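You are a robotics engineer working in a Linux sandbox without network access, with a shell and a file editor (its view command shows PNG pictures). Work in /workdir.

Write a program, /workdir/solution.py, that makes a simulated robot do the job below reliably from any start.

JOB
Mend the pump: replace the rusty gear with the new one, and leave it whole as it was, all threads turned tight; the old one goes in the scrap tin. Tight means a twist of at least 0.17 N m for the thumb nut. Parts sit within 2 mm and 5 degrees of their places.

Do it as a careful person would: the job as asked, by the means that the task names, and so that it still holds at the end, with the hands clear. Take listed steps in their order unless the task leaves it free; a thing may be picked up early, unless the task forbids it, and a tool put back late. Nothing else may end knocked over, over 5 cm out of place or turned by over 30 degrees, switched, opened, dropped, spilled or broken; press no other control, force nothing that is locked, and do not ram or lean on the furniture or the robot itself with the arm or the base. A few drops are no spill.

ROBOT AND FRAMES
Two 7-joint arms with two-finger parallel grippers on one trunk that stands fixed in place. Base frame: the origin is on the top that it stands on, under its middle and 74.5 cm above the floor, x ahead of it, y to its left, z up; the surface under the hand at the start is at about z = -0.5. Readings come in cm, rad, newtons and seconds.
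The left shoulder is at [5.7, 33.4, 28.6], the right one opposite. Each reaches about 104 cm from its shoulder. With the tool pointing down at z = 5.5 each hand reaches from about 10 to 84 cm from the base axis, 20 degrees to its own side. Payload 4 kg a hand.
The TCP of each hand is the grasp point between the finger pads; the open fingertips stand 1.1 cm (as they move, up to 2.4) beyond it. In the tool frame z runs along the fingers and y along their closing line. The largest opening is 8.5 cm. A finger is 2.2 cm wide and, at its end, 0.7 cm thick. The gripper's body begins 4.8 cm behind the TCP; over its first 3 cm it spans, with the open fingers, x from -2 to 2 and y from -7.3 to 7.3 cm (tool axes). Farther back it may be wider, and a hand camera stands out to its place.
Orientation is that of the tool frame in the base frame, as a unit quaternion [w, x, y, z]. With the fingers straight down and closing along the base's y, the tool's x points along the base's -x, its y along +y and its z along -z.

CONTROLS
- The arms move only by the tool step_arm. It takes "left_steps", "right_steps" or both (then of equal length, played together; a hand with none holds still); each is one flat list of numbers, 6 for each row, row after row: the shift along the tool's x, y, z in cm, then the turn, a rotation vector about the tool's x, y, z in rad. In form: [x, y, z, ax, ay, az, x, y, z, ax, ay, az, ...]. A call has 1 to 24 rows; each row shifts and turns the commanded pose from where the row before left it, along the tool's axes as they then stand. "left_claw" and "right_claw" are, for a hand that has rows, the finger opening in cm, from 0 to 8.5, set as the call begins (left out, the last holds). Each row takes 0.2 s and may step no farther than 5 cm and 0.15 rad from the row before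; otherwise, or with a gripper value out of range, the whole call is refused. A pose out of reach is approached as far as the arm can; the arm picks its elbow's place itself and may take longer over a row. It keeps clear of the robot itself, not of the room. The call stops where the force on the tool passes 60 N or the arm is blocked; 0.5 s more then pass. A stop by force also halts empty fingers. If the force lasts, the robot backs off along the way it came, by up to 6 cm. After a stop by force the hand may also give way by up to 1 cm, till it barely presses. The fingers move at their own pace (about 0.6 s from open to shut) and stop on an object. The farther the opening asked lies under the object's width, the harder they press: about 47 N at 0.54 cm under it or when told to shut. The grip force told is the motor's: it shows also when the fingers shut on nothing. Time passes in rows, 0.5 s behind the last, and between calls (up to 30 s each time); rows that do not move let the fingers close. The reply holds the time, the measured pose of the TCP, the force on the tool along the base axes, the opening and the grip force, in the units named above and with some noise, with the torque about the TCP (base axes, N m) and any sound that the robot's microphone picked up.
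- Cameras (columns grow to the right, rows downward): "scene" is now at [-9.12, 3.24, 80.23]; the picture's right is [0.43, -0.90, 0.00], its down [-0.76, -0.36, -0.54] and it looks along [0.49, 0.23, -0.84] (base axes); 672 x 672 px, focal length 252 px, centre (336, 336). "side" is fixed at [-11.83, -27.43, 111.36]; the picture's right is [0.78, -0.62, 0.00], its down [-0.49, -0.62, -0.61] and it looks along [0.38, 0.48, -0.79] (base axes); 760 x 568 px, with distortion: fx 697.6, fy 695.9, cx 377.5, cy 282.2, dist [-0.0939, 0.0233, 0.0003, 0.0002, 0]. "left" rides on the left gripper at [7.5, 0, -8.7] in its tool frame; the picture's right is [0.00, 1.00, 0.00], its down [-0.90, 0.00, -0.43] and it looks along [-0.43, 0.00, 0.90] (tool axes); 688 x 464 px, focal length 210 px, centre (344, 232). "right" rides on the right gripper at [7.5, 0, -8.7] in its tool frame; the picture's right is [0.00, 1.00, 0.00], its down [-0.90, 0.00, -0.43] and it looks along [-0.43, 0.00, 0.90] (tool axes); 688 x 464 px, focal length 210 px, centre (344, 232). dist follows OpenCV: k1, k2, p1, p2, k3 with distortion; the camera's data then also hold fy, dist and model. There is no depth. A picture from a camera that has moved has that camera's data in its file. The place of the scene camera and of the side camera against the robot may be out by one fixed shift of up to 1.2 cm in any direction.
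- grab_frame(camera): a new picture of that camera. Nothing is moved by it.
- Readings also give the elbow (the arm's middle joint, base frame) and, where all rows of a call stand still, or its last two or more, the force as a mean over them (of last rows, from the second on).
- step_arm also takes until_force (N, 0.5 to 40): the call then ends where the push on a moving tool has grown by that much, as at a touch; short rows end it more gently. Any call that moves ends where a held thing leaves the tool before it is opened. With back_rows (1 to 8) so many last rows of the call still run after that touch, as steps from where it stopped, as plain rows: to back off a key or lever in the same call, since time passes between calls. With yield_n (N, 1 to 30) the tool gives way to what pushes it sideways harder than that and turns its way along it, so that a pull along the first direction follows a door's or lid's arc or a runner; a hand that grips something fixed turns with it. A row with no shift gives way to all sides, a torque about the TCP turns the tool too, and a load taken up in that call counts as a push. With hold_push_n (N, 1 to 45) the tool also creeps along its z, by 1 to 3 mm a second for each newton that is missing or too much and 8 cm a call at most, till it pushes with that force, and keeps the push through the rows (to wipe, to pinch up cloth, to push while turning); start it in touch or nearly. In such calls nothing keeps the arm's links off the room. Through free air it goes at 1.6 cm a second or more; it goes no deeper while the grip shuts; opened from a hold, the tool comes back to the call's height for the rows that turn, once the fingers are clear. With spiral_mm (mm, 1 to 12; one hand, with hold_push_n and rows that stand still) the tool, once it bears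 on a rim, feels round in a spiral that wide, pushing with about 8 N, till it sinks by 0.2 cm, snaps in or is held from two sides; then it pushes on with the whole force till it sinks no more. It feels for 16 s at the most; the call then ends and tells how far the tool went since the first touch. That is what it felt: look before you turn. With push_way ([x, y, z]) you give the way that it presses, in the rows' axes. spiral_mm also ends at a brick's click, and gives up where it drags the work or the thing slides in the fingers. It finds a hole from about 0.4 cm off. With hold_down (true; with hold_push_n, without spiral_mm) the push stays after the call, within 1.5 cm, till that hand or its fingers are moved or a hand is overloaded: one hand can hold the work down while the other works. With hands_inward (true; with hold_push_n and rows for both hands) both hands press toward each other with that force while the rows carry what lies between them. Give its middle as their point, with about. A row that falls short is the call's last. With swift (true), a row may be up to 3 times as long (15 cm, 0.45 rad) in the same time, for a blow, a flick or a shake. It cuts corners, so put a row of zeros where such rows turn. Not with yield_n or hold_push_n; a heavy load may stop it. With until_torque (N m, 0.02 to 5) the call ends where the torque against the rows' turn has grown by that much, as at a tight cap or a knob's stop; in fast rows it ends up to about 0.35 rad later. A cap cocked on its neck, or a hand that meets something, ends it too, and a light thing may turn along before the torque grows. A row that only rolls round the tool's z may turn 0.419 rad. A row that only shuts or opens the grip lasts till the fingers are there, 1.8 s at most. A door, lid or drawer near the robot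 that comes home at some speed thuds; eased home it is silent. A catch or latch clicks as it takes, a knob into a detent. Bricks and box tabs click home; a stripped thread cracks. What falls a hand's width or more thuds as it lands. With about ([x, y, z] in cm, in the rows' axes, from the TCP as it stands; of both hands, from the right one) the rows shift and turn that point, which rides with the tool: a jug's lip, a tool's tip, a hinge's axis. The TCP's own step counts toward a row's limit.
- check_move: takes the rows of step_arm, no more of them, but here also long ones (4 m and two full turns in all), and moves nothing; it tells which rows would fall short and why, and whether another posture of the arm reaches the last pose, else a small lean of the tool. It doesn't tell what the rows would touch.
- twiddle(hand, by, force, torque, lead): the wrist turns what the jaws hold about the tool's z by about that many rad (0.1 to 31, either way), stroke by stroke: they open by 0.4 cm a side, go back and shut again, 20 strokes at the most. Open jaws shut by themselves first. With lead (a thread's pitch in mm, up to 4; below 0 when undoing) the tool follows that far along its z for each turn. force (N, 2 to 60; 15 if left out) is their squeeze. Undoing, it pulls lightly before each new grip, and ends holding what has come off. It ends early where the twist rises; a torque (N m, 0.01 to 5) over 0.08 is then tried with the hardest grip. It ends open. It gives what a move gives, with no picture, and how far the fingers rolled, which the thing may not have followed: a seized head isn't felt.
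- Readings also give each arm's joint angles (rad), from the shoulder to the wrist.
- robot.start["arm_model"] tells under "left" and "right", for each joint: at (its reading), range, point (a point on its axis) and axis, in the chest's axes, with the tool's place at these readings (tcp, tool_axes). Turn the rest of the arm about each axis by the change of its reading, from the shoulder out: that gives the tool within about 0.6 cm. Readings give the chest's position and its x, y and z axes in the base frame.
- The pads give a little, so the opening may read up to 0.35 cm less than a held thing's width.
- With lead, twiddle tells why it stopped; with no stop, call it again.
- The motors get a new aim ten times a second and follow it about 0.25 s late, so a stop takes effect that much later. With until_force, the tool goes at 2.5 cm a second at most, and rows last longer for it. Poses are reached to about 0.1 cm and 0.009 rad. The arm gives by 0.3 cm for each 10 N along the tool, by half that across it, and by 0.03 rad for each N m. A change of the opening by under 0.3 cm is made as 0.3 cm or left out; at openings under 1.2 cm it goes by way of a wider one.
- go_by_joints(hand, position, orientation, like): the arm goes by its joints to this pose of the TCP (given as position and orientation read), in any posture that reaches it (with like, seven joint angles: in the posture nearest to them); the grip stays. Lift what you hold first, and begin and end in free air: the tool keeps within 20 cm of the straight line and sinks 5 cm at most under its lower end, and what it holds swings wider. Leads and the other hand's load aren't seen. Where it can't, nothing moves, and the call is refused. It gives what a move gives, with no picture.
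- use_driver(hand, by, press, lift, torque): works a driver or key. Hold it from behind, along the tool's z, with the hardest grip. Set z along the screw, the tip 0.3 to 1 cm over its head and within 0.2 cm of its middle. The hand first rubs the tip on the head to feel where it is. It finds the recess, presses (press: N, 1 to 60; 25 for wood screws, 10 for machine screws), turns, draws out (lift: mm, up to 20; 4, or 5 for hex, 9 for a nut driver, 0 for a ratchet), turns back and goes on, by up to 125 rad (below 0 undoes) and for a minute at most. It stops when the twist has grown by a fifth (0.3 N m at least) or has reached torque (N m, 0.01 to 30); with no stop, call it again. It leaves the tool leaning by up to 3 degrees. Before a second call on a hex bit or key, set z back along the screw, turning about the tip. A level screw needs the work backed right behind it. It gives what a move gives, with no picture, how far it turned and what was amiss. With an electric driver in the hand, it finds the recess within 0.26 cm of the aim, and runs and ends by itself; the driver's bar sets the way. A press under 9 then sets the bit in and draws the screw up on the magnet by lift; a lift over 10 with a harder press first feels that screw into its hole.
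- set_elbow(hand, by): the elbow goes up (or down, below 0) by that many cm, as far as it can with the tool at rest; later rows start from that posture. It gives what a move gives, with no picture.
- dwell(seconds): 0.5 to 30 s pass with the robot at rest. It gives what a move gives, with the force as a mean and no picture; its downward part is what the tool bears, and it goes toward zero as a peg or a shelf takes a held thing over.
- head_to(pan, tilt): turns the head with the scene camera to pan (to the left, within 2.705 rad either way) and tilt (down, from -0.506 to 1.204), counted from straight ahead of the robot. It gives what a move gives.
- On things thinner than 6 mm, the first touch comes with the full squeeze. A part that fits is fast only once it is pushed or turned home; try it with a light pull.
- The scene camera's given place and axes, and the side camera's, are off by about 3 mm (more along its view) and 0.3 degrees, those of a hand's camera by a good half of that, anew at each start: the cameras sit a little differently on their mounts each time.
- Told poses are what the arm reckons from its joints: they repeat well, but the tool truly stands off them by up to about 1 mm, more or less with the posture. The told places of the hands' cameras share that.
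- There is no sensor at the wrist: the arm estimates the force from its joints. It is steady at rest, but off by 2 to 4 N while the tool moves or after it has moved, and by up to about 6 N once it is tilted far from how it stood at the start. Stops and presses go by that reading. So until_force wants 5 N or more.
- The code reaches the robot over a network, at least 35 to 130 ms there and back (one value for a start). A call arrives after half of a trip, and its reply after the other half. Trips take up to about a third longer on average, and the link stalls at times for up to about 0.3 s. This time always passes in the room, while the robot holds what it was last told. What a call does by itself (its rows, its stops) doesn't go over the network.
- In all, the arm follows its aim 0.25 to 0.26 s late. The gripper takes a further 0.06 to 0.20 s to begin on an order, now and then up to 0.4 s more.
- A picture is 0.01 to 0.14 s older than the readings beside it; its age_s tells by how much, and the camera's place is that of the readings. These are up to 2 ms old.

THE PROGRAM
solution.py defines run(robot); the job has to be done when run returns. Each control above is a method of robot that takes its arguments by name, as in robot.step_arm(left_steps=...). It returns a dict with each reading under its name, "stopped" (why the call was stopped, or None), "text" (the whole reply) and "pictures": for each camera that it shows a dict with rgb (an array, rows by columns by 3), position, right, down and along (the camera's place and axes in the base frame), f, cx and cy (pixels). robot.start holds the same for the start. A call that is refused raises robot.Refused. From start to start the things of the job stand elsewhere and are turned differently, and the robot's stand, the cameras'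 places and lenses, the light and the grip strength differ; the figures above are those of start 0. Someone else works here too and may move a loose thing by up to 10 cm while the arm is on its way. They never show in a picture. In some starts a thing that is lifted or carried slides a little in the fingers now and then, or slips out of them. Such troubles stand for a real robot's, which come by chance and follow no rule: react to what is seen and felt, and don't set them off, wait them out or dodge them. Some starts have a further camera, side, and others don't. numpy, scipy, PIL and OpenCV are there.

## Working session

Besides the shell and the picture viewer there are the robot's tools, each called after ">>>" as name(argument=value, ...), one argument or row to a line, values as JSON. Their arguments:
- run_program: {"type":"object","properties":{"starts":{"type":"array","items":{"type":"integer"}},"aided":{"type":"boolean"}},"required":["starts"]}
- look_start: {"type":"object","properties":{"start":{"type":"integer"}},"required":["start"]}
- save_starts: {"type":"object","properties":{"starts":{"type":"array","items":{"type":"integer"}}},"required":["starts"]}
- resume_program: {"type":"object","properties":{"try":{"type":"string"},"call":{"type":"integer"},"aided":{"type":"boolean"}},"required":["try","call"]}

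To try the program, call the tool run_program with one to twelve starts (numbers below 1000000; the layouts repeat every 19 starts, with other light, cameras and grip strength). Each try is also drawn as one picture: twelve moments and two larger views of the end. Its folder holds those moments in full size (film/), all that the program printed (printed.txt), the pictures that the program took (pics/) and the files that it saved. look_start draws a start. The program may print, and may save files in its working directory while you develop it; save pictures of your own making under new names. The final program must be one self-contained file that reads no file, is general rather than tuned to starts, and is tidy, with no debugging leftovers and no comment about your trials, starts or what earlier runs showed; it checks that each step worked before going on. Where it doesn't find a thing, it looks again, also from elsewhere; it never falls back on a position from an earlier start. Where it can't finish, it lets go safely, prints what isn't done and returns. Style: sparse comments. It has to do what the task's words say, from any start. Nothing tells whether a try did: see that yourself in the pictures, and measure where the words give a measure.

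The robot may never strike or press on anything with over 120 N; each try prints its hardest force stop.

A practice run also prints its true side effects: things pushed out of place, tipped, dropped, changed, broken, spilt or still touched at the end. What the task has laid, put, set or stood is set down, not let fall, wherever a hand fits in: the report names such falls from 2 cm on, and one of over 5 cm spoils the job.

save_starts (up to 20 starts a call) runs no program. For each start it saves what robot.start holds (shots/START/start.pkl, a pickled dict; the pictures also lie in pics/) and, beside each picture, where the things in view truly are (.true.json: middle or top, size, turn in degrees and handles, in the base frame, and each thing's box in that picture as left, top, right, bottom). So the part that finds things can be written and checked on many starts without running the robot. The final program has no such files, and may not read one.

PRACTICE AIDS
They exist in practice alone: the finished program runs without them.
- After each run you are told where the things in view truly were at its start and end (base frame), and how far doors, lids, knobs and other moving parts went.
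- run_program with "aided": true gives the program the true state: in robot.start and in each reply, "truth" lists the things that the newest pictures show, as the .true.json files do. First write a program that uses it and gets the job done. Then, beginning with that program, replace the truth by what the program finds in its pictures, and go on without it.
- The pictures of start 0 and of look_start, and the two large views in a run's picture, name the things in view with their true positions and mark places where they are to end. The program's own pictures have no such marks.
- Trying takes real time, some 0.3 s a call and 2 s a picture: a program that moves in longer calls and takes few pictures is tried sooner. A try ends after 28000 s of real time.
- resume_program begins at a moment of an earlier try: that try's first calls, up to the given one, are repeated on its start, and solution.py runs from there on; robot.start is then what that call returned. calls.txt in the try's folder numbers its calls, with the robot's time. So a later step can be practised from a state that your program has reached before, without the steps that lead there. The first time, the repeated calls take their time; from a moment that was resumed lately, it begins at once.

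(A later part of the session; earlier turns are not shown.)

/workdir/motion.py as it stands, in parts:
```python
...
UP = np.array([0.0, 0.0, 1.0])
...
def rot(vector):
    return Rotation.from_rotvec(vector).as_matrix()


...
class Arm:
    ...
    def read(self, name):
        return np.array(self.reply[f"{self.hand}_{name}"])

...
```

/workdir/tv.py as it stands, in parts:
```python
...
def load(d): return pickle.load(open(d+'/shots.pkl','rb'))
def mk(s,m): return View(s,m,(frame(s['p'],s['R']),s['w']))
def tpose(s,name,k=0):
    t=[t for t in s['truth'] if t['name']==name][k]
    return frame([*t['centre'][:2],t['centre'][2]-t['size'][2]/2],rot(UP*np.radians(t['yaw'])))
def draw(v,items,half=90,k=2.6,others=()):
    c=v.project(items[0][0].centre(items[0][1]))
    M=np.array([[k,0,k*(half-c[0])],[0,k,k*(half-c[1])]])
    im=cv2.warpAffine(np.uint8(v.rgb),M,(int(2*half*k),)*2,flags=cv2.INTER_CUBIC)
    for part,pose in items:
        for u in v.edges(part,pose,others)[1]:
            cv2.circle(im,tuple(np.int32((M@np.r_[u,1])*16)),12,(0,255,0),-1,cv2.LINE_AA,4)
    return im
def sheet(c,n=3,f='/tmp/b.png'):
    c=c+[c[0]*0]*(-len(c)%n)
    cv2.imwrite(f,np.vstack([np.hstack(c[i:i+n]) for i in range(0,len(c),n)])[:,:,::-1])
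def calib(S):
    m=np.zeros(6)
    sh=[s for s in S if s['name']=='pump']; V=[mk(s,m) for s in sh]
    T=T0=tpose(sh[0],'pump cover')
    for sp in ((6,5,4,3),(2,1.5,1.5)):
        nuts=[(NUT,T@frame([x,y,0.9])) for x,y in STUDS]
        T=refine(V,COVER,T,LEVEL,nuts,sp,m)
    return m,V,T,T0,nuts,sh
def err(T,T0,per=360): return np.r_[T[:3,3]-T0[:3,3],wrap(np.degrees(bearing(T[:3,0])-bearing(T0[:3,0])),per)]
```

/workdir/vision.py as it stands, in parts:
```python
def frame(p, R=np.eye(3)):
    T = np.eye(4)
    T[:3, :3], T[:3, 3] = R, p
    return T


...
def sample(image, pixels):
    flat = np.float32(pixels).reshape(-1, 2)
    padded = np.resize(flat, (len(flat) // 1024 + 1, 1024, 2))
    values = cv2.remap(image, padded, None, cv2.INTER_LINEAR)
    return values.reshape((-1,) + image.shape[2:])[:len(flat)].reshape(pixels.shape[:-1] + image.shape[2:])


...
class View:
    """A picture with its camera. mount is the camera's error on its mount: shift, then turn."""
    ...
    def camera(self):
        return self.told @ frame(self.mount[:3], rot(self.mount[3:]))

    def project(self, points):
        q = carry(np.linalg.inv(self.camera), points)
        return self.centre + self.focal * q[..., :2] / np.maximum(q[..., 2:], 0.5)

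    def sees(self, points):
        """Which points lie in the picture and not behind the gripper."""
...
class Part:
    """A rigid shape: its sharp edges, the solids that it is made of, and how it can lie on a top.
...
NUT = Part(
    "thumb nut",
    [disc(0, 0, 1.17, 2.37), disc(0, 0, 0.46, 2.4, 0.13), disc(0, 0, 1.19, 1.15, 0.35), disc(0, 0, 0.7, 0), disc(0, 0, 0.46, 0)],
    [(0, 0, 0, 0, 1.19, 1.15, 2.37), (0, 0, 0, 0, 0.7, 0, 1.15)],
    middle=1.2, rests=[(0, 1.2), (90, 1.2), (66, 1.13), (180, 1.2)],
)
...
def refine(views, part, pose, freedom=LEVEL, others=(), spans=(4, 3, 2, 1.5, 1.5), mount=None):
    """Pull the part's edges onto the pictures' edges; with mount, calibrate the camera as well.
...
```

View /tmp/a.png

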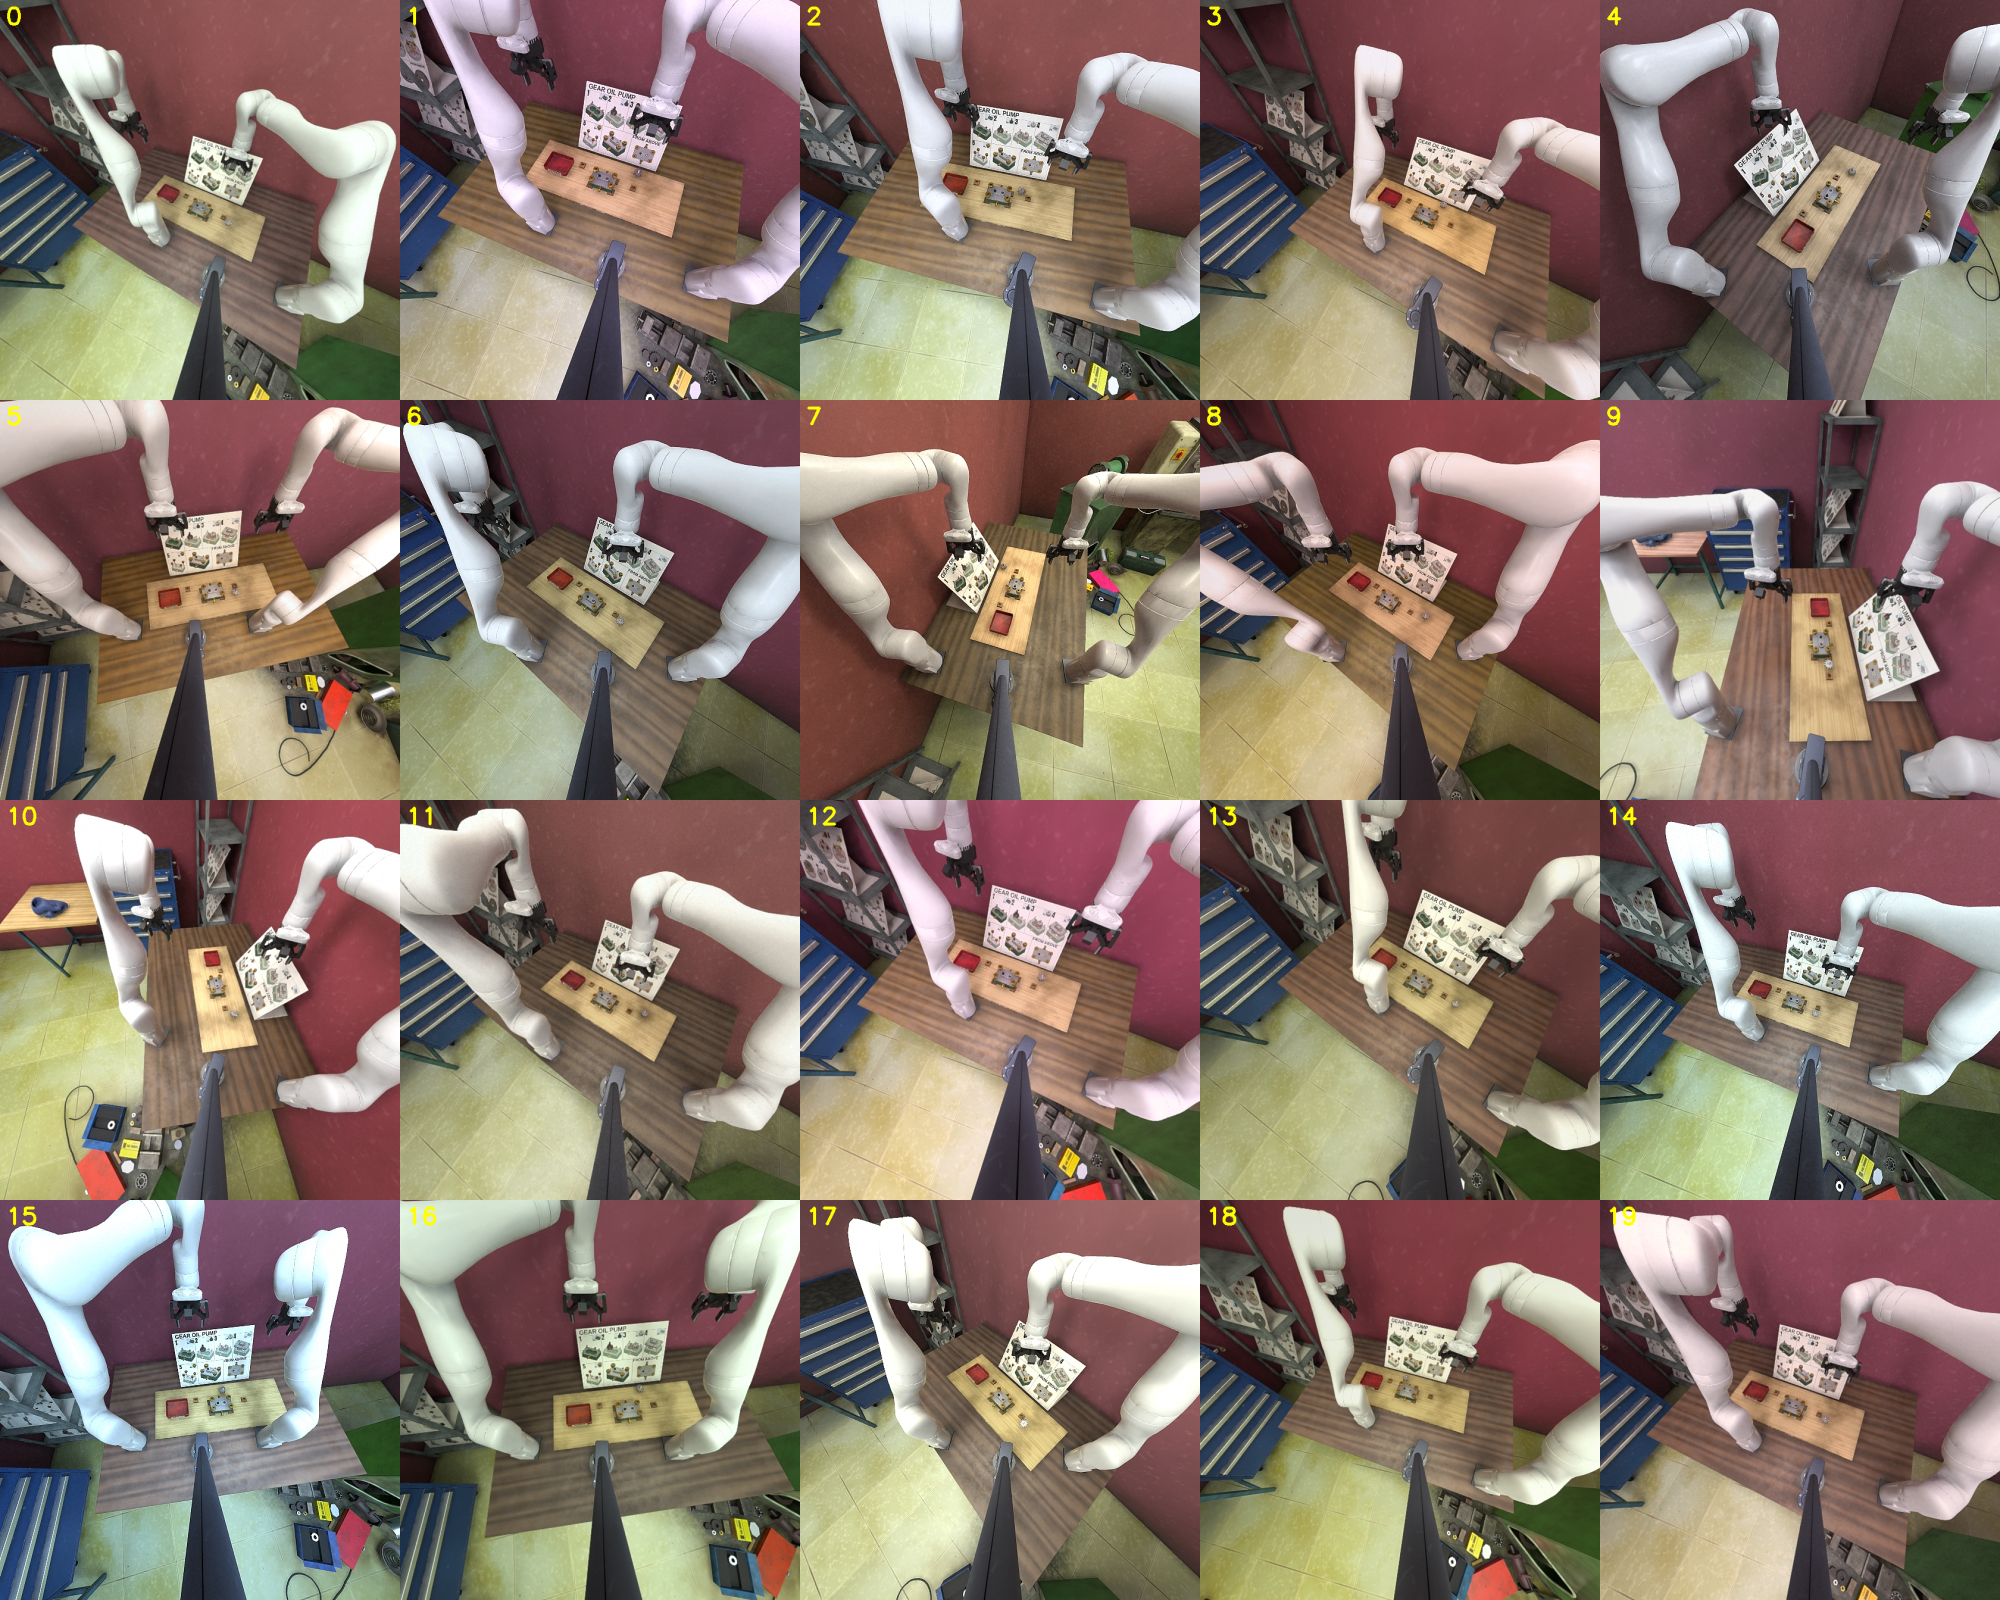

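```bash
cd /workdir && cat > t2.py <<'E'
exec(open('tv.py').read())
ims=[]
for d,names in (('007_start9',['over','covered','gear']),('007_start13',['over','nut','tin']),('007_start5',['over','covered','leftnut'])):
    S=load('runs/'+d)
    for n in names:
        ims.append([s for s in S if s['name']==n][0]['rgb'])
print([i.shape for i in ims])
sheet([cv2.resize(i,(660,445)) for i in ims],3,'/tmp/a.png')
E
python t2.py; grep -n -m6 -A2 -i "row" runs/007_start13/printed.txt | cut -c1-300; grep -i -h "fall short\|would" runs/*/printed.txt | cut -c1-420 | sort | uniq | head -8; python -c "
import pickle
s=pickle.load(open('shots/0/start.pkl','rb'));print(s['arm_model']['right'])"
```

```text
[(464, 688, 3), (464, 688, 3), (464, 688, 3), (464, 688, 3), (464, 688, 3), (464, 688, 3), (464, 688, 3), (464, 688, 3), (464, 688, 3)]
3:every row is in reach
4-23 down t 27.7 z 8.65 e [ 0.01 -0.07 -0.05] [-0.003  0.003 -0.001] F [-1.3, -1.2, 0.2] Tz 0.04 w 3.27 0.0 j7 -2.183 
5-24 undo t 33.5 z 8.81 e [ 0.03  0.03 -0.  ] [ 0.001 -0.002  0.   ] F [0.0, -0.9, -0.7] Tz -0.16 w 2.36 46.9 j7 2.157 
--
18:46 set t 106.0 z 4.63 e [0. 0. 0.] [0. 0. 0.] F [0.0, -1.3, 0.6] Tz 0.04 w 2.36 46.6 j7 1.52 ["stopped in row 7 (right hand): the force on the tool changed by as much as was asked; the commanded pose now lies on the row's line, as far along as the tool got"]
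19-     [([23.1, 29.3, 6.2], -150.0, 0), ([28.3, 29.7, 6.3], -137.0, 0), ([18.9, 14.4, 2.1], -88.0, 0), ([29.1, 20.8, 6.2], -20.0, 0)]
20:every row is in reach
21-62 down t 126.1 z 8.66 e [ 0.01  0.07 -0.04] [ 0.003  0.    -0.001] F [0.8, -1.7, 0.6] Tz 0.08 w 3.31 0.0 j7 -2.84 
22-63 undo t 132.7 z 8.89 e [0.04 0.09 0.08] [-0.    -0.     0.002] F [0.5, -1.5, 1.3] Tz -0.19 w 2.39 47.0 j7 2.424 
--
35:85 set t 207.8 z 4.67 e [0. 0. 0.] [0. 0. 0.] F [0.1, -2.0, 1.4] Tz -0.03 w 2.39 47.0 j7 1.782 ["stopped in row 7 (right hand): the force on the tool changed by as much as was asked; the commanded pose now lies on the row's line, as far along as the tool got"]
36-     [([23.1, 29.3, 6.2], -150.0, 0), ([35.7, 17.9, 2.1], -5.0, 0), ([18.9, 14.4, 2.1], -88.0, 0), ([29.1, 20.8, 6.2], -20.0, 0)]
37:every row is in reach
38-101 down t 227.8 z 8.56 e [ 0.    0.06 -0.04] [ 0.    -0.003 -0.001] F [1.7, -0.6, 0.5] Tz 0.01 w 3.27 0.1 j7 -2.838 
39-102 undo t 234.4 z 8.75 e [0.05 0.05 0.04] [ 0.001 -0.002  0.   ] F [0.0, -0.8, 1.0] Tz -0.06 w 2.39 46.9 j7 2.344 
--
54:128 set t 328.1 z 4.72 e [0. 0. 0.] [0. 0. 0.] F [0.8, -1.9, 1.6] Tz -0.06 w 2.36 46.8 j7 1.471 ["stopped in row 7 (right hand): the force on the tool changed by as much as was asked; the commanded pose now lies on the row's line, as far along as the tool got"]
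55-     [([23.3, 9.7, 2.1], -54.0, 0), ([35.7, 17.9, 2.1], -5.0, 0), ([18.9, 14.4, 2.1], -88.0, 0), ([29.1, 20.8, 6.2], -20.0, 0)]
56-every row is in reach
330 do t 650.0 z 9.26 e [ 0.05 -0.04  0.09] [-0.005  0.004 -1.672] F [2.2, -5.8, -0.3] Tz 0.15 w 2.39 46.8 j7 -3.058 ["right hand out of reach, approached as far as the arm can: row 4 (row 4: the arm would meet the robot's body; short by 0.0 cm and 0.209 rad)"]
334 back t 653.6 z 9.27 e [-0.02  0.06  0.1 ] [-0.     0.006 -0.982] F [1.0, -1.9, 1.4] Tz 0.1 w 3.27 0.1 j7 -3.061 ["right hand out of reach, approached as far as the arm can: row 1 (row 1: the arm would meet the robot's body; short by 0.0 cm and 0.14 rad)"]
335 do t 655.0 z 9.28 e [ 0.04 -0.02  0.22] [-0.006  0.003 -1.668] F [1.8, -4.6, 1.7] Tz 0.04 w 2.39 47.0 j7 -3.063 ["right hand out of reach, approached as far as the arm can: row 2 (row 2: the arm would meet the robot's body; short by 0.0 cm and 0.401 rad)"]
339 back t 658.7 z 9.27 e [-0.03  0.06  0.21] [-0.004  0.004 -0.984] F [1.0, -2.6, 0.2] Tz 0.01 w 3.27 0.1 j7 -3.067 ["right hand out of reach, approached as far as the arm can: row 1 (row 1: the arm would meet the robot's body; short by 0.0 cm and 0.14 rad)"]
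340 do t 659.9 z 9.29 e [ 0.03 -0.01  0.34] [-0.005 -0.    -1.669] F [1.4, -5.4, 1.2] Tz 0.04 w 2.39 46.6 j7 -3.067 ["right hand out of reach, approached as far as the arm can: row 2 (row 2: the arm would meet the robot's body; short by 0.0 cm and 0.401 rad)"]
342 back t 661.7 z 9.31 e [-0.03  0.06  0.36] [-0.006  0.003 -0.984] F [0.7, -2.8, 1.0] Tz 0.06 w 3.27 0.0 j7 -3.07 ["right hand out of reach, approached as far as the arm can: row 1 (row 1: the arm would meet the robot's body; short by 0.0 cm and 0.14 rad)"]
343 do t 663.2 z 9.3 e [ 0.02 -0.02  0.46] [-0.006 -0.002 -1.668] F [1.7, -4.9, 1.5] Tz 0.07 w 2.39 46.8 j7 -3.07 ["right hand out of reach, approached as far as the arm can: row 2 (row 2: the arm would meet the robot's body; short by 0.0 cm and 0.401 rad)"]
345 back t 665.0 z 9.3 e [-0.05  0.06  0.46] [-0.003  0.009 -0.984] F [1.0, -2.5, 1.4] Tz 0.08 w 3.27 0.0 j7 -3.065 ["right hand out of reach, approached as far as the arm can: row 1 (row 1: the arm would meet the robot's body; short by 0.0 cm and 0.14 rad)"]
{'at': [0.82833, 0.67649, 0.0171, 1.0451, -0.011, 1.42, 2.32862], 'range': [[-3.05433, 3.05433], [-2.19911, 2.19911], [-3.05433, 3.05433], [0.03491, 2.53073], [-3.05433, 3.05433], [-2.04204, 2.04204], [-3.05433, 3.05433]], 'point': [[6.0, -33.0, -12.83], [6.4, -33.36, 0.0], [15.77, -24.09, 16.41], [24.21, -13.95, 32.81], [37.91, 1.46, 29.67], [45.09, 9.08, 28.08], [45.08, 9.1, 11.34]], 'axis': [[0.0, 0.0, 1.0], [-0.7368, 0.6761, 0.0], [-0.4233, -0.4613, -0.7798], [-0.7276, 0.6859, -0.0107], [-0.6793, -0.7183, 0.15], [-0.7265, 0.6871, 0.0002], [-0.0001, -0.0003, 1.0]], 'slides': [False, False, False, False, False, False, False], 'tcp': [45.08, 9.1, -2.87], 'tool_axes': [[-1.0, -0.0004, -0.0001], [-0.0004, 1.0, 0.0003], [0.0001, 0.0003, -1.0]]}
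```

View /tmp/a.png

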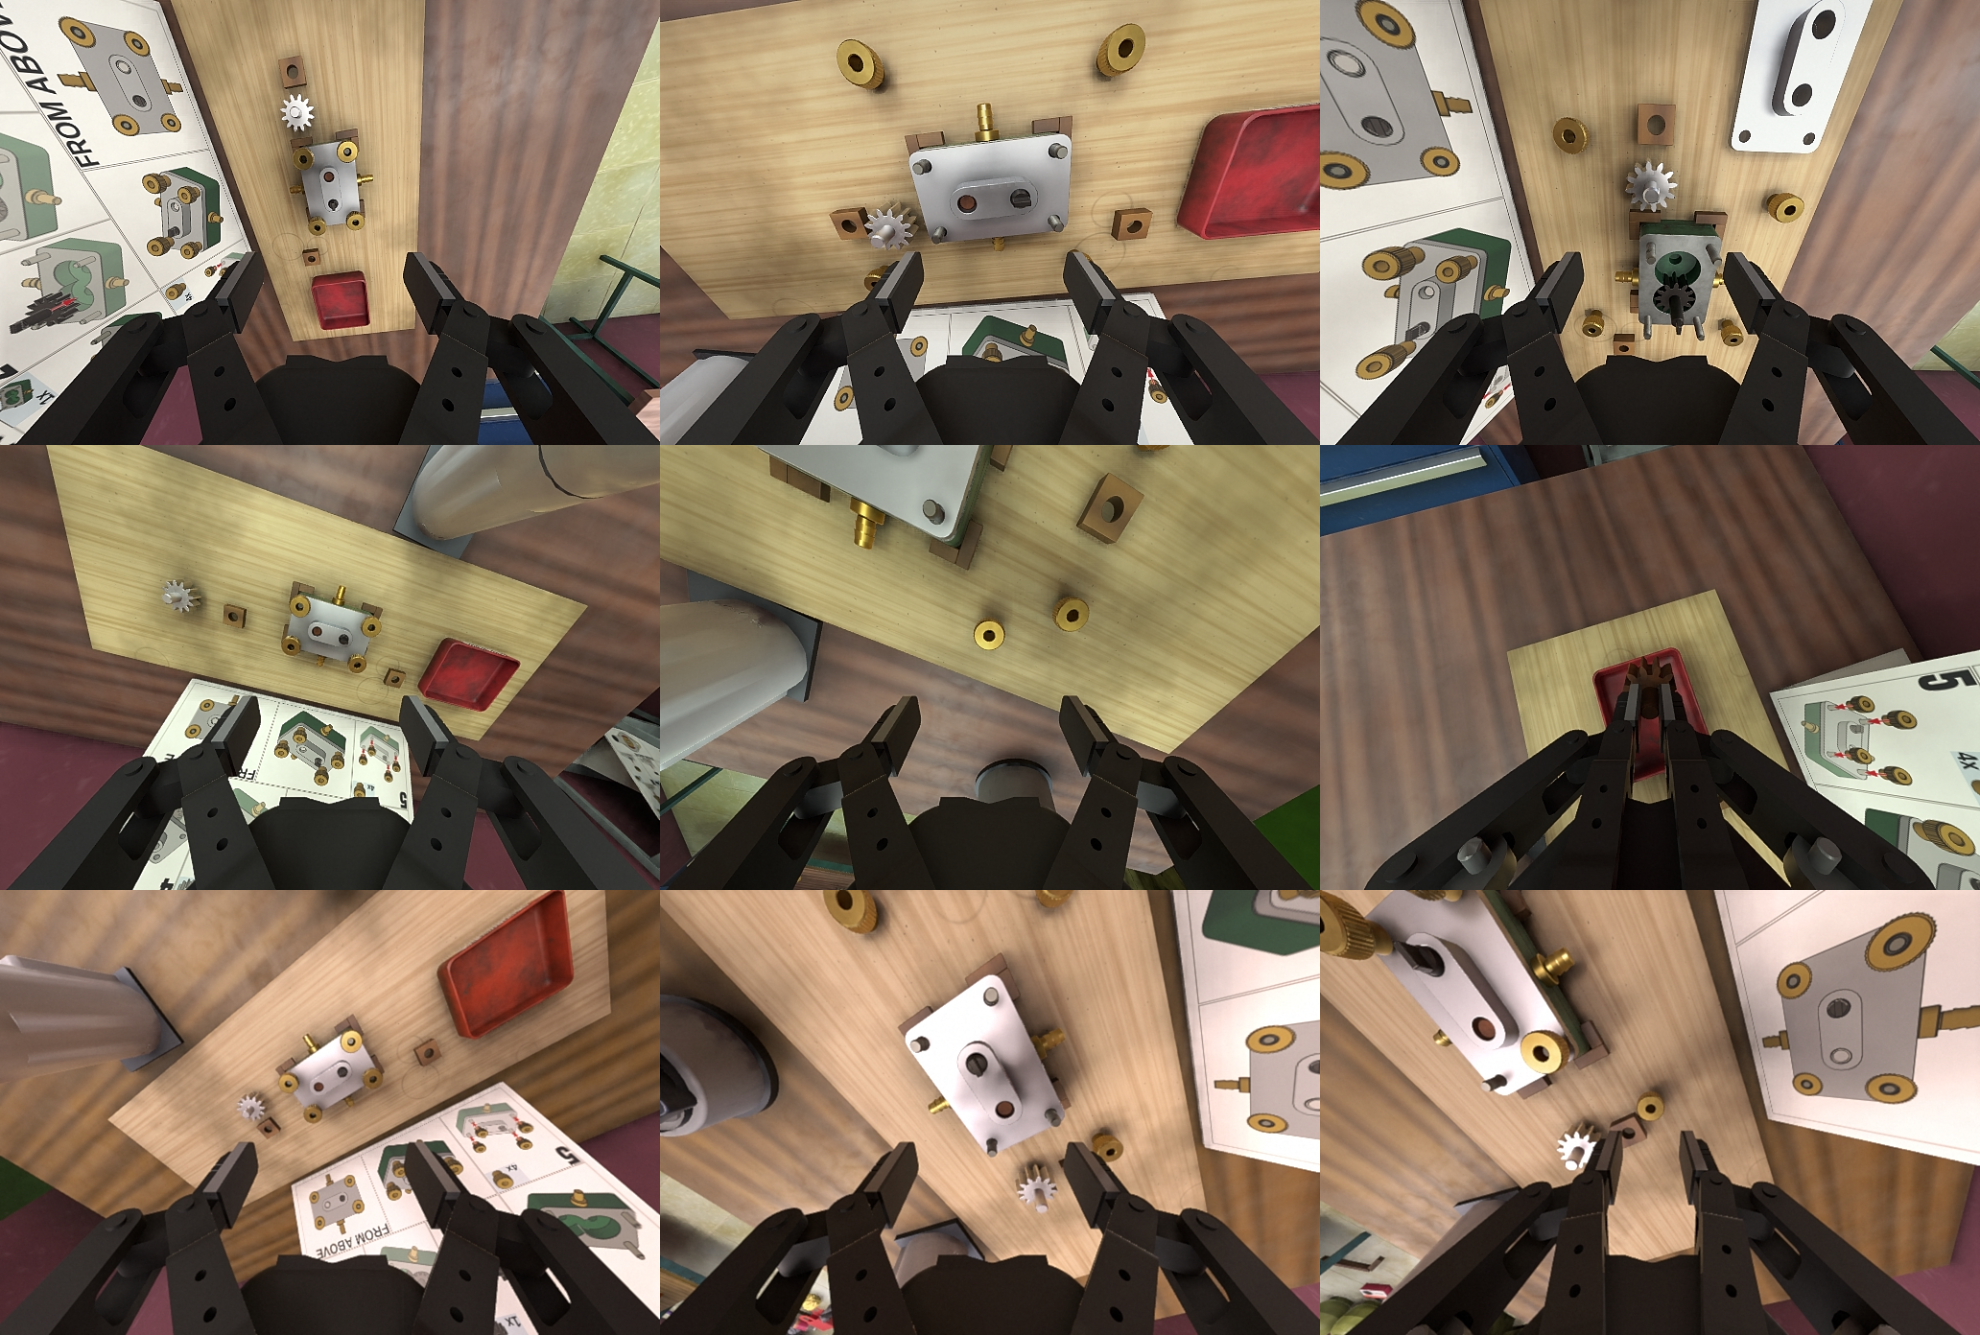

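```bash
cd /workdir && cat > t2.py <<'E'
exec(open('tv.py').read())
def grid(half_x, half_y, gap):
    x, y = np.meshgrid(np.arange(-half_x, half_x + 1e-6, gap), np.arange(-half_y, half_y + 1e-6, gap), indexing="ij")
    return np.dstack([x, y, 0 * x])
def board_guesses(view):
    gap=0.5
    ground = grid(60, 80, gap) + [40, 0, 1.5]
    rgb = sample(view.rgb, view.project(ground))
    wood = rgb[..., :2].min(-1) - rgb[..., 2]
    light = rgb.mean(-1)
    scores = []
    angles = np.arange(0, np.pi, np.pi / 60)
    for angle in angles:
        u, v, _ = np.abs(grid(42, 42, gap) @ rot(UP * angle)).transpose(2, 0, 1)
        box = lambda a, b: (u < a) & (v < b)
        def mean(image, mask): return cv2.filter2D(image, -1, np.float32(mask / mask.sum()))
        pump, near, rim, beyond = box(5.5, 3.5), box(15, 12) & ~box(8, 7), box(36, 14) & ~box(33, 11), box(39, 16) & ~box(36, 14)
        scores.append(np.maximum(mean(wood, near) - mean(wood, pump), 0) * np.maximum(mean(wood, rim) - mean(wood, beyond), 0))
    scores = np.array(scores)
    best, out = scores.max(0), []
    for _ in range(2):
        at = np.unravel_index(best.argmax(), best.shape)
        out.append((best[at], frame(ground[at], rot(UP * angles[scores[:, at[0], at[1]].argmax()]))))
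        best[np.linalg.norm(ground - ground[at], axis=2) < 8] = 0
    return out
import json
for n in range(20):
    s=pickle.load(open(f'shots/{n}/start.pkl','rb')); t=time.time()
    T0=tpose({'truth':json.load(open(f'shots/{n}/pics/000_scene.true.json'))['things']},'pump body')
    g=board_guesses(View(s['pictures']['scene']))
    print(n,round(g[0][0]),round(g[1][0]),err(g[0][1],T0,180),g[1][1][:2,3],round(time.time()-t,1))
E
python t2.py
```

```text
0 769 362 [0.4  0.4  0.45 0.  ] [31.  43.5] 0.9
1 393 336 [0.   1.5  0.25 0.  ] [ 7.  42.5] 0.9
2 585 284 [ 0.6  -1.7   0.35  0.  ] [-15.5  78. ] 1.0
3 1114 502 [ 0.8  -0.2   0.15  1.  ] [30.5 43.5] 1.0
4 613 241 [ 0.9  -0.9   0.35  0.  ] [24.  -3.5] 1.0
5 372 278 [-0.1   1.8   0.85 -2.  ] [-19.  -37.5] 1.0
6 897 323 [-0.3   0.8   0.45  0.  ] [44.5 30.5] 1.0
7 1074 1067 [-1.    0.4   0.95  1.  ] [ 55.5 -60.5] 1.0
8 273 233 [15.4  18.2   0.55 -1.  ] [35.   6.5] 0.9
9 1019 642 [-0.9  -0.2   0.45  2.  ] [64.5  8. ] 0.9
10 1300 805 [-0.5  -0.3   0.65  0.  ] [64.5 25.5] 0.9
11 1024 597 [-0.7  -0.1   0.05  0.  ] [44.  39.5] 0.9
12 438 212 [0.3  0.6  0.45 1.  ] [27.  47.5] 0.9
13 845 286 [-0.1  -0.5   0.65  1.  ] [ 6.5 -0.5] 0.9
14 1031 521 [-0.2   0.5   0.75  1.  ] [-20.  80.] 0.9
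15 1683 452 [ 0.2  -0.7   0.45  0.  ] [22. 11.] 0.9
16 1180 504 [-1.2  -0.5   0.85 -1.  ] [19.5  9.5] 0.9
17 1528 742 [-0.4   0.6   0.85  1.  ] [46. 24.] 0.9
18 872 387 [-1.1  -0.4   0.75  0.  ] [26.  41.5] 0.9
19 594 380 [-1.1  -0.1   0.45  0.  ] [-20.  80.] 0.9
```

```bash
cd /workdir && python - <<'E'
s=open('t2.py').read()
s=s.replace("wood = rgb[..., :2].min(-1) - rgb[..., 2]","warm = rgb[..., 0] - rgb[..., 2]").replace("light = rgb.mean(-1)","pale = np.minimum(rgb[..., 1], 3 * warm + 20)")
s=s.replace("scores.append(np.maximum(mean(wood, near) - mean(wood, pump), 0) * np.maximum(mean(wood, rim) - mean(wood, beyond), 0))",
"scores.append(np.prod([np.maximum(mean(image, a) - mean(image, b), 0) for image, a, b in ((warm, near, pump), (rgb[...,0], near, box(6.5,4.5)), (pale, rim, beyond))], 0)/100)")
open('t2.py','w').write(s)
E
python t2.py
```

```text
0 1796 1125 [0.4  0.4  0.45 3.  ] [-20.  80.] 1.5
1 3735 290 [0.   1.5  0.25 0.  ] [-15.5  71.5] 1.4
2 1994 563 [ 0.1  -1.2   0.35  0.  ] [-15.5  78. ] 1.4
3 2994 199 [ 0.3  -0.2   0.15  1.  ] [-0.5 -1. ] 1.5
4 2776 177 [ 0.9  -0.9   0.35  0.  ] [52.5 -1.5] 1.5
5 1183 619 [-0.6   1.3   0.85  1.  ] [-20.  -37.5] 1.5
6 2059 487 [-0.3   0.8   0.45  0.  ] [2.5 1.5] 1.5
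7 4599 2406 [-1.    0.4   0.95  1.  ] [-20. -80.] 1.5
8 1505 541 [ 0.9  -0.8   0.55 -1.  ] [21.5 78.5] 1.4
9 2828 771 [-0.9  -0.2   0.45  2.  ] [-16.5  69. ] 1.4
10 5078 361 [-0.5  -0.3   0.65  0.  ] [ 4.5 -2. ] 1.5
11 2876 361 [-0.7  -0.1   0.05  0.  ] [ 1.  79.5] 1.5
12 2154 312 [0.3  0.6  0.45 1.  ] [-3.  0.] 1.5
13 1495 449 [-0.1  -0.5   0.65  1.  ] [ 6.5 -0.5] 1.5
14 3085 1448 [-0.2   0.5   0.75  1.  ] [-20.  80.] 1.4
15 2876 788 [ 0.2  -0.7   0.45  0.  ] [ 1. -1.] 1.4
16 1561 361 [-1.2  -0.5   0.85 -1.  ] [-0.5  1. ] 1.4
17 2827 474 [-0.4   0.6   0.85  1.  ] [-0.5  0.5] 1.4
18 1143 192 [-1.1  -0.9   0.75  0.  ] [-4.5 -1. ] 1.5
19 2075 435 [-1.1  -0.1   0.45  0.  ] [ 5.  -0.5] 1.5
```

>>> save_starts(
  starts=[100,101,102,103,104,105,106,107,108,109,110,111,112,113,114,115,116,117,118,119],
)

```text
shots/100: start.pkl, pics/000_scene.true.json, pics/000_right.true.json, pics/000_left.true.json, pics/000_side.true.json
shots/101: start.pkl, pics/000_scene.true.json, pics/000_right.true.json, pics/000_left.true.json, pics/000_side.true.json
shots/102: start.pkl, pics/000_scene.true.json, pics/000_right.true.json, pics/000_left.true.json, pics/000_side.true.json
shots/103: start.pkl, pics/000_scene.true.json, pics/000_right.true.json, pics/000_left.true.json, pics/000_side.true.json
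shots/104: start.pkl, pics/000_scene.true.json, pics/000_right.true.json, pics/000_left.true.json, pics/000_side.true.json
shots/105: start.pkl, pics/000_scene.true.json, pics/000_right.true.json, pics/000_left.true.json, pics/000_side.true.json
shots/106: start.pkl, pics/000_scene.true.json, pics/000_right.true.json, pics/000_left.true.json, pics/000_side.true.json
shots/107: start.pkl, pics/000_scene.true.json, pics/000_right.true.json, pics/000_left.true.json, pics/000_side.true.json
shots/108: start.pkl, pics/000_scene.true.json, pics/000_right.true.json, pics/000_left.true.json, pics/000_side.true.json
shots/109: start.pkl, pics/000_scene.true.json, pics/000_right.true.json, pics/000_left.true.json, pics/000_side.true.json
shots/110: start.pkl, pics/000_scene.true.json, pics/000_right.true.json, pics/000_left.true.json, pics/000_side.true.json
shots/111: start.pkl, pics/000_scene.true.json, pics/000_right.true.json, pics/000_left.true.json, pics/000_side.true.json
shots/112: start.pkl, pics/000_scene.true.json, pics/000_right.true.json, pics/000_left.true.json, pics/000_side.true.json
shots/113: start.pkl, pics/000_scene.true.json, pics/000_right.true.json, pics/000_left.true.json, pics/000_side.true.json
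shots/114: start.pkl, pics/000_scene.true.json, pics/000_right.true.json, pics/000_left.true.json, pics/000_side.true.json
shots/115: start.pkl, pics/000_scene.true.json, pics/000_right.true.json, pics/000_left.true.json, pics/000_side.true.json
shots/116: start.pkl, pics/000_scene.true.json, pics/000_right.true.json, pics/000_left.true.json, pics/000_side.true.json
shots/117: start.pkl, pics/000_scene.true.json, pics/000_right.true.json, pics/000_left.true.json, pics/000_side.true.json
shots/118: start.pkl, pics/000_scene.true.json, pics/000_right.true.json, pics/000_left.true.json, pics/000_side.true.json
shots/119: start.pkl, pics/000_scene.true.json, pics/000_right.true.json, pics/000_left.true.json, pics/000_side.true.json
```

```bash
cd /workdir && sed -i 's/for n in range(20):/for n in range(100,120):/; s/best, out = scores.max(0), \[\]/best, out = scores.max(0) * (ground[...,0]>10) * (np.linalg.norm(ground,axis=2)<75), []/' t2.py && python t2.py
cat > t3.py <<'E'
exec(open('tv.py').read())
ims=[]
for d in ('runs/007_start9','runs/007_start13'):
    S=load(d); m,V,T,T0,nuts,sh=calib(S)
    dz=T[2,3]-T0[2,3]; m[:3]+=V[0].told[:3,:3].T@[0,0,-dz]
    c=[]
    for s in S:
        if s['name'] not in('covered','open','gear','empty','cover','mended','nut'): continue
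        v=mk(s,m)
        for t in s['truth']:
            if t['name']=='thumb nut' and t['centre'][2]<3 and t['tilt']<3:
                p=np.array(t['centre']); e=v.camera[:3,3]-p
                u=v.project(p)
                if v.sees(p[None])[0] and 35<u[0]<650 and u[1]>35: c.append((np.hypot(*e[:2])/e[2],v,frame(p-1.2*UP)))
    c.sort(key=lambda x:-x[0])
    for a,v,P in c[:4]:
        P=refine([v],NUT,P,[1,1,0,0,0,0])
        print(a)
        ims.append(draw(v,[(NUT,P)],28,7)); ims.append(draw(v,[(NUT,P)],28,7,[(Part('',[np.zeros((1,6))],[(0,0,9,9,1,-5,9)]),P)]))
sheet(ims,4,'/tmp/a.png')
E
python t3.py
```

```text
100 3434 362 [-0.6   0.8   0.85  1.  ] [42.5 -2. ] 1.5
101 4306 288 [ 1.2  -1.2   0.45  0.  ] [50.5  0. ] 1.5
102 3564 1459 [0.   0.4  0.95 1.  ] [ 45.  -57.5] 1.5
103 4082 254 [ 0.4   1.2   0.55 -1.  ] [ 35.5 -24. ] 1.5
104 2339 367 [-1.4   0.8   0.45  2.  ] [34.  2.] 1.6
105 5660 327 [ 1.   -0.3   0.65  0.  ] [53. 18.] 1.5
106 2931 195 [0.3  0.9  0.05 0.  ] [60.5 17. ] 1.5
107 1461 201 [ 0.3  -0.4   0.45  1.  ] [10.5 -0.5] 1.5
108 1914 414 [-0.1   0.5   0.65  1.  ] [69.  14.5] 1.5
109 1814 255 [-0.7   1.    0.75  1.  ] [46.5 17.5] 1.5
110 3536 242 [ 0.7  -0.2   0.45  0.  ] [44. -5.] 1.6
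111 1449 195 [-0.7  -0.5   0.85 -1.  ] [40.5 -9.5] 1.6
112 3401 883 [-0.9   0.6   0.85  1.  ] [ 69.5 -13.5] 1.5
113 2417 163 [-0.6  -0.9   0.75  0.  ] [50.  26.5] 1.5
114 3622 310 [-0.1  -0.6   0.45  3.  ] [10.5 30. ] 1.5
115 1838 203 [0.   0.   0.25 0.  ] [54.5 19.5] 1.5
116 1521 126 [-0.4  -0.7   0.35  0.  ] [47. 31.] 1.5
117 2052 190 [-1.2  -0.7   0.15  1.  ] [51.  28.5] 1.5
118 2717 329 [0.9  0.1  0.35 0.  ] [ 17. -69.] 1.5
119 1304 165 [-0.1   0.8   0.85  1.  ] [43.5 -2. ] 1.5
1.8136928414105749
1.4968403719164478
1.3709536669121467
1.3260960871271126
1.5141170338485037
1.3278466542475966
1.2731082736806478
1.1916141731224377
```

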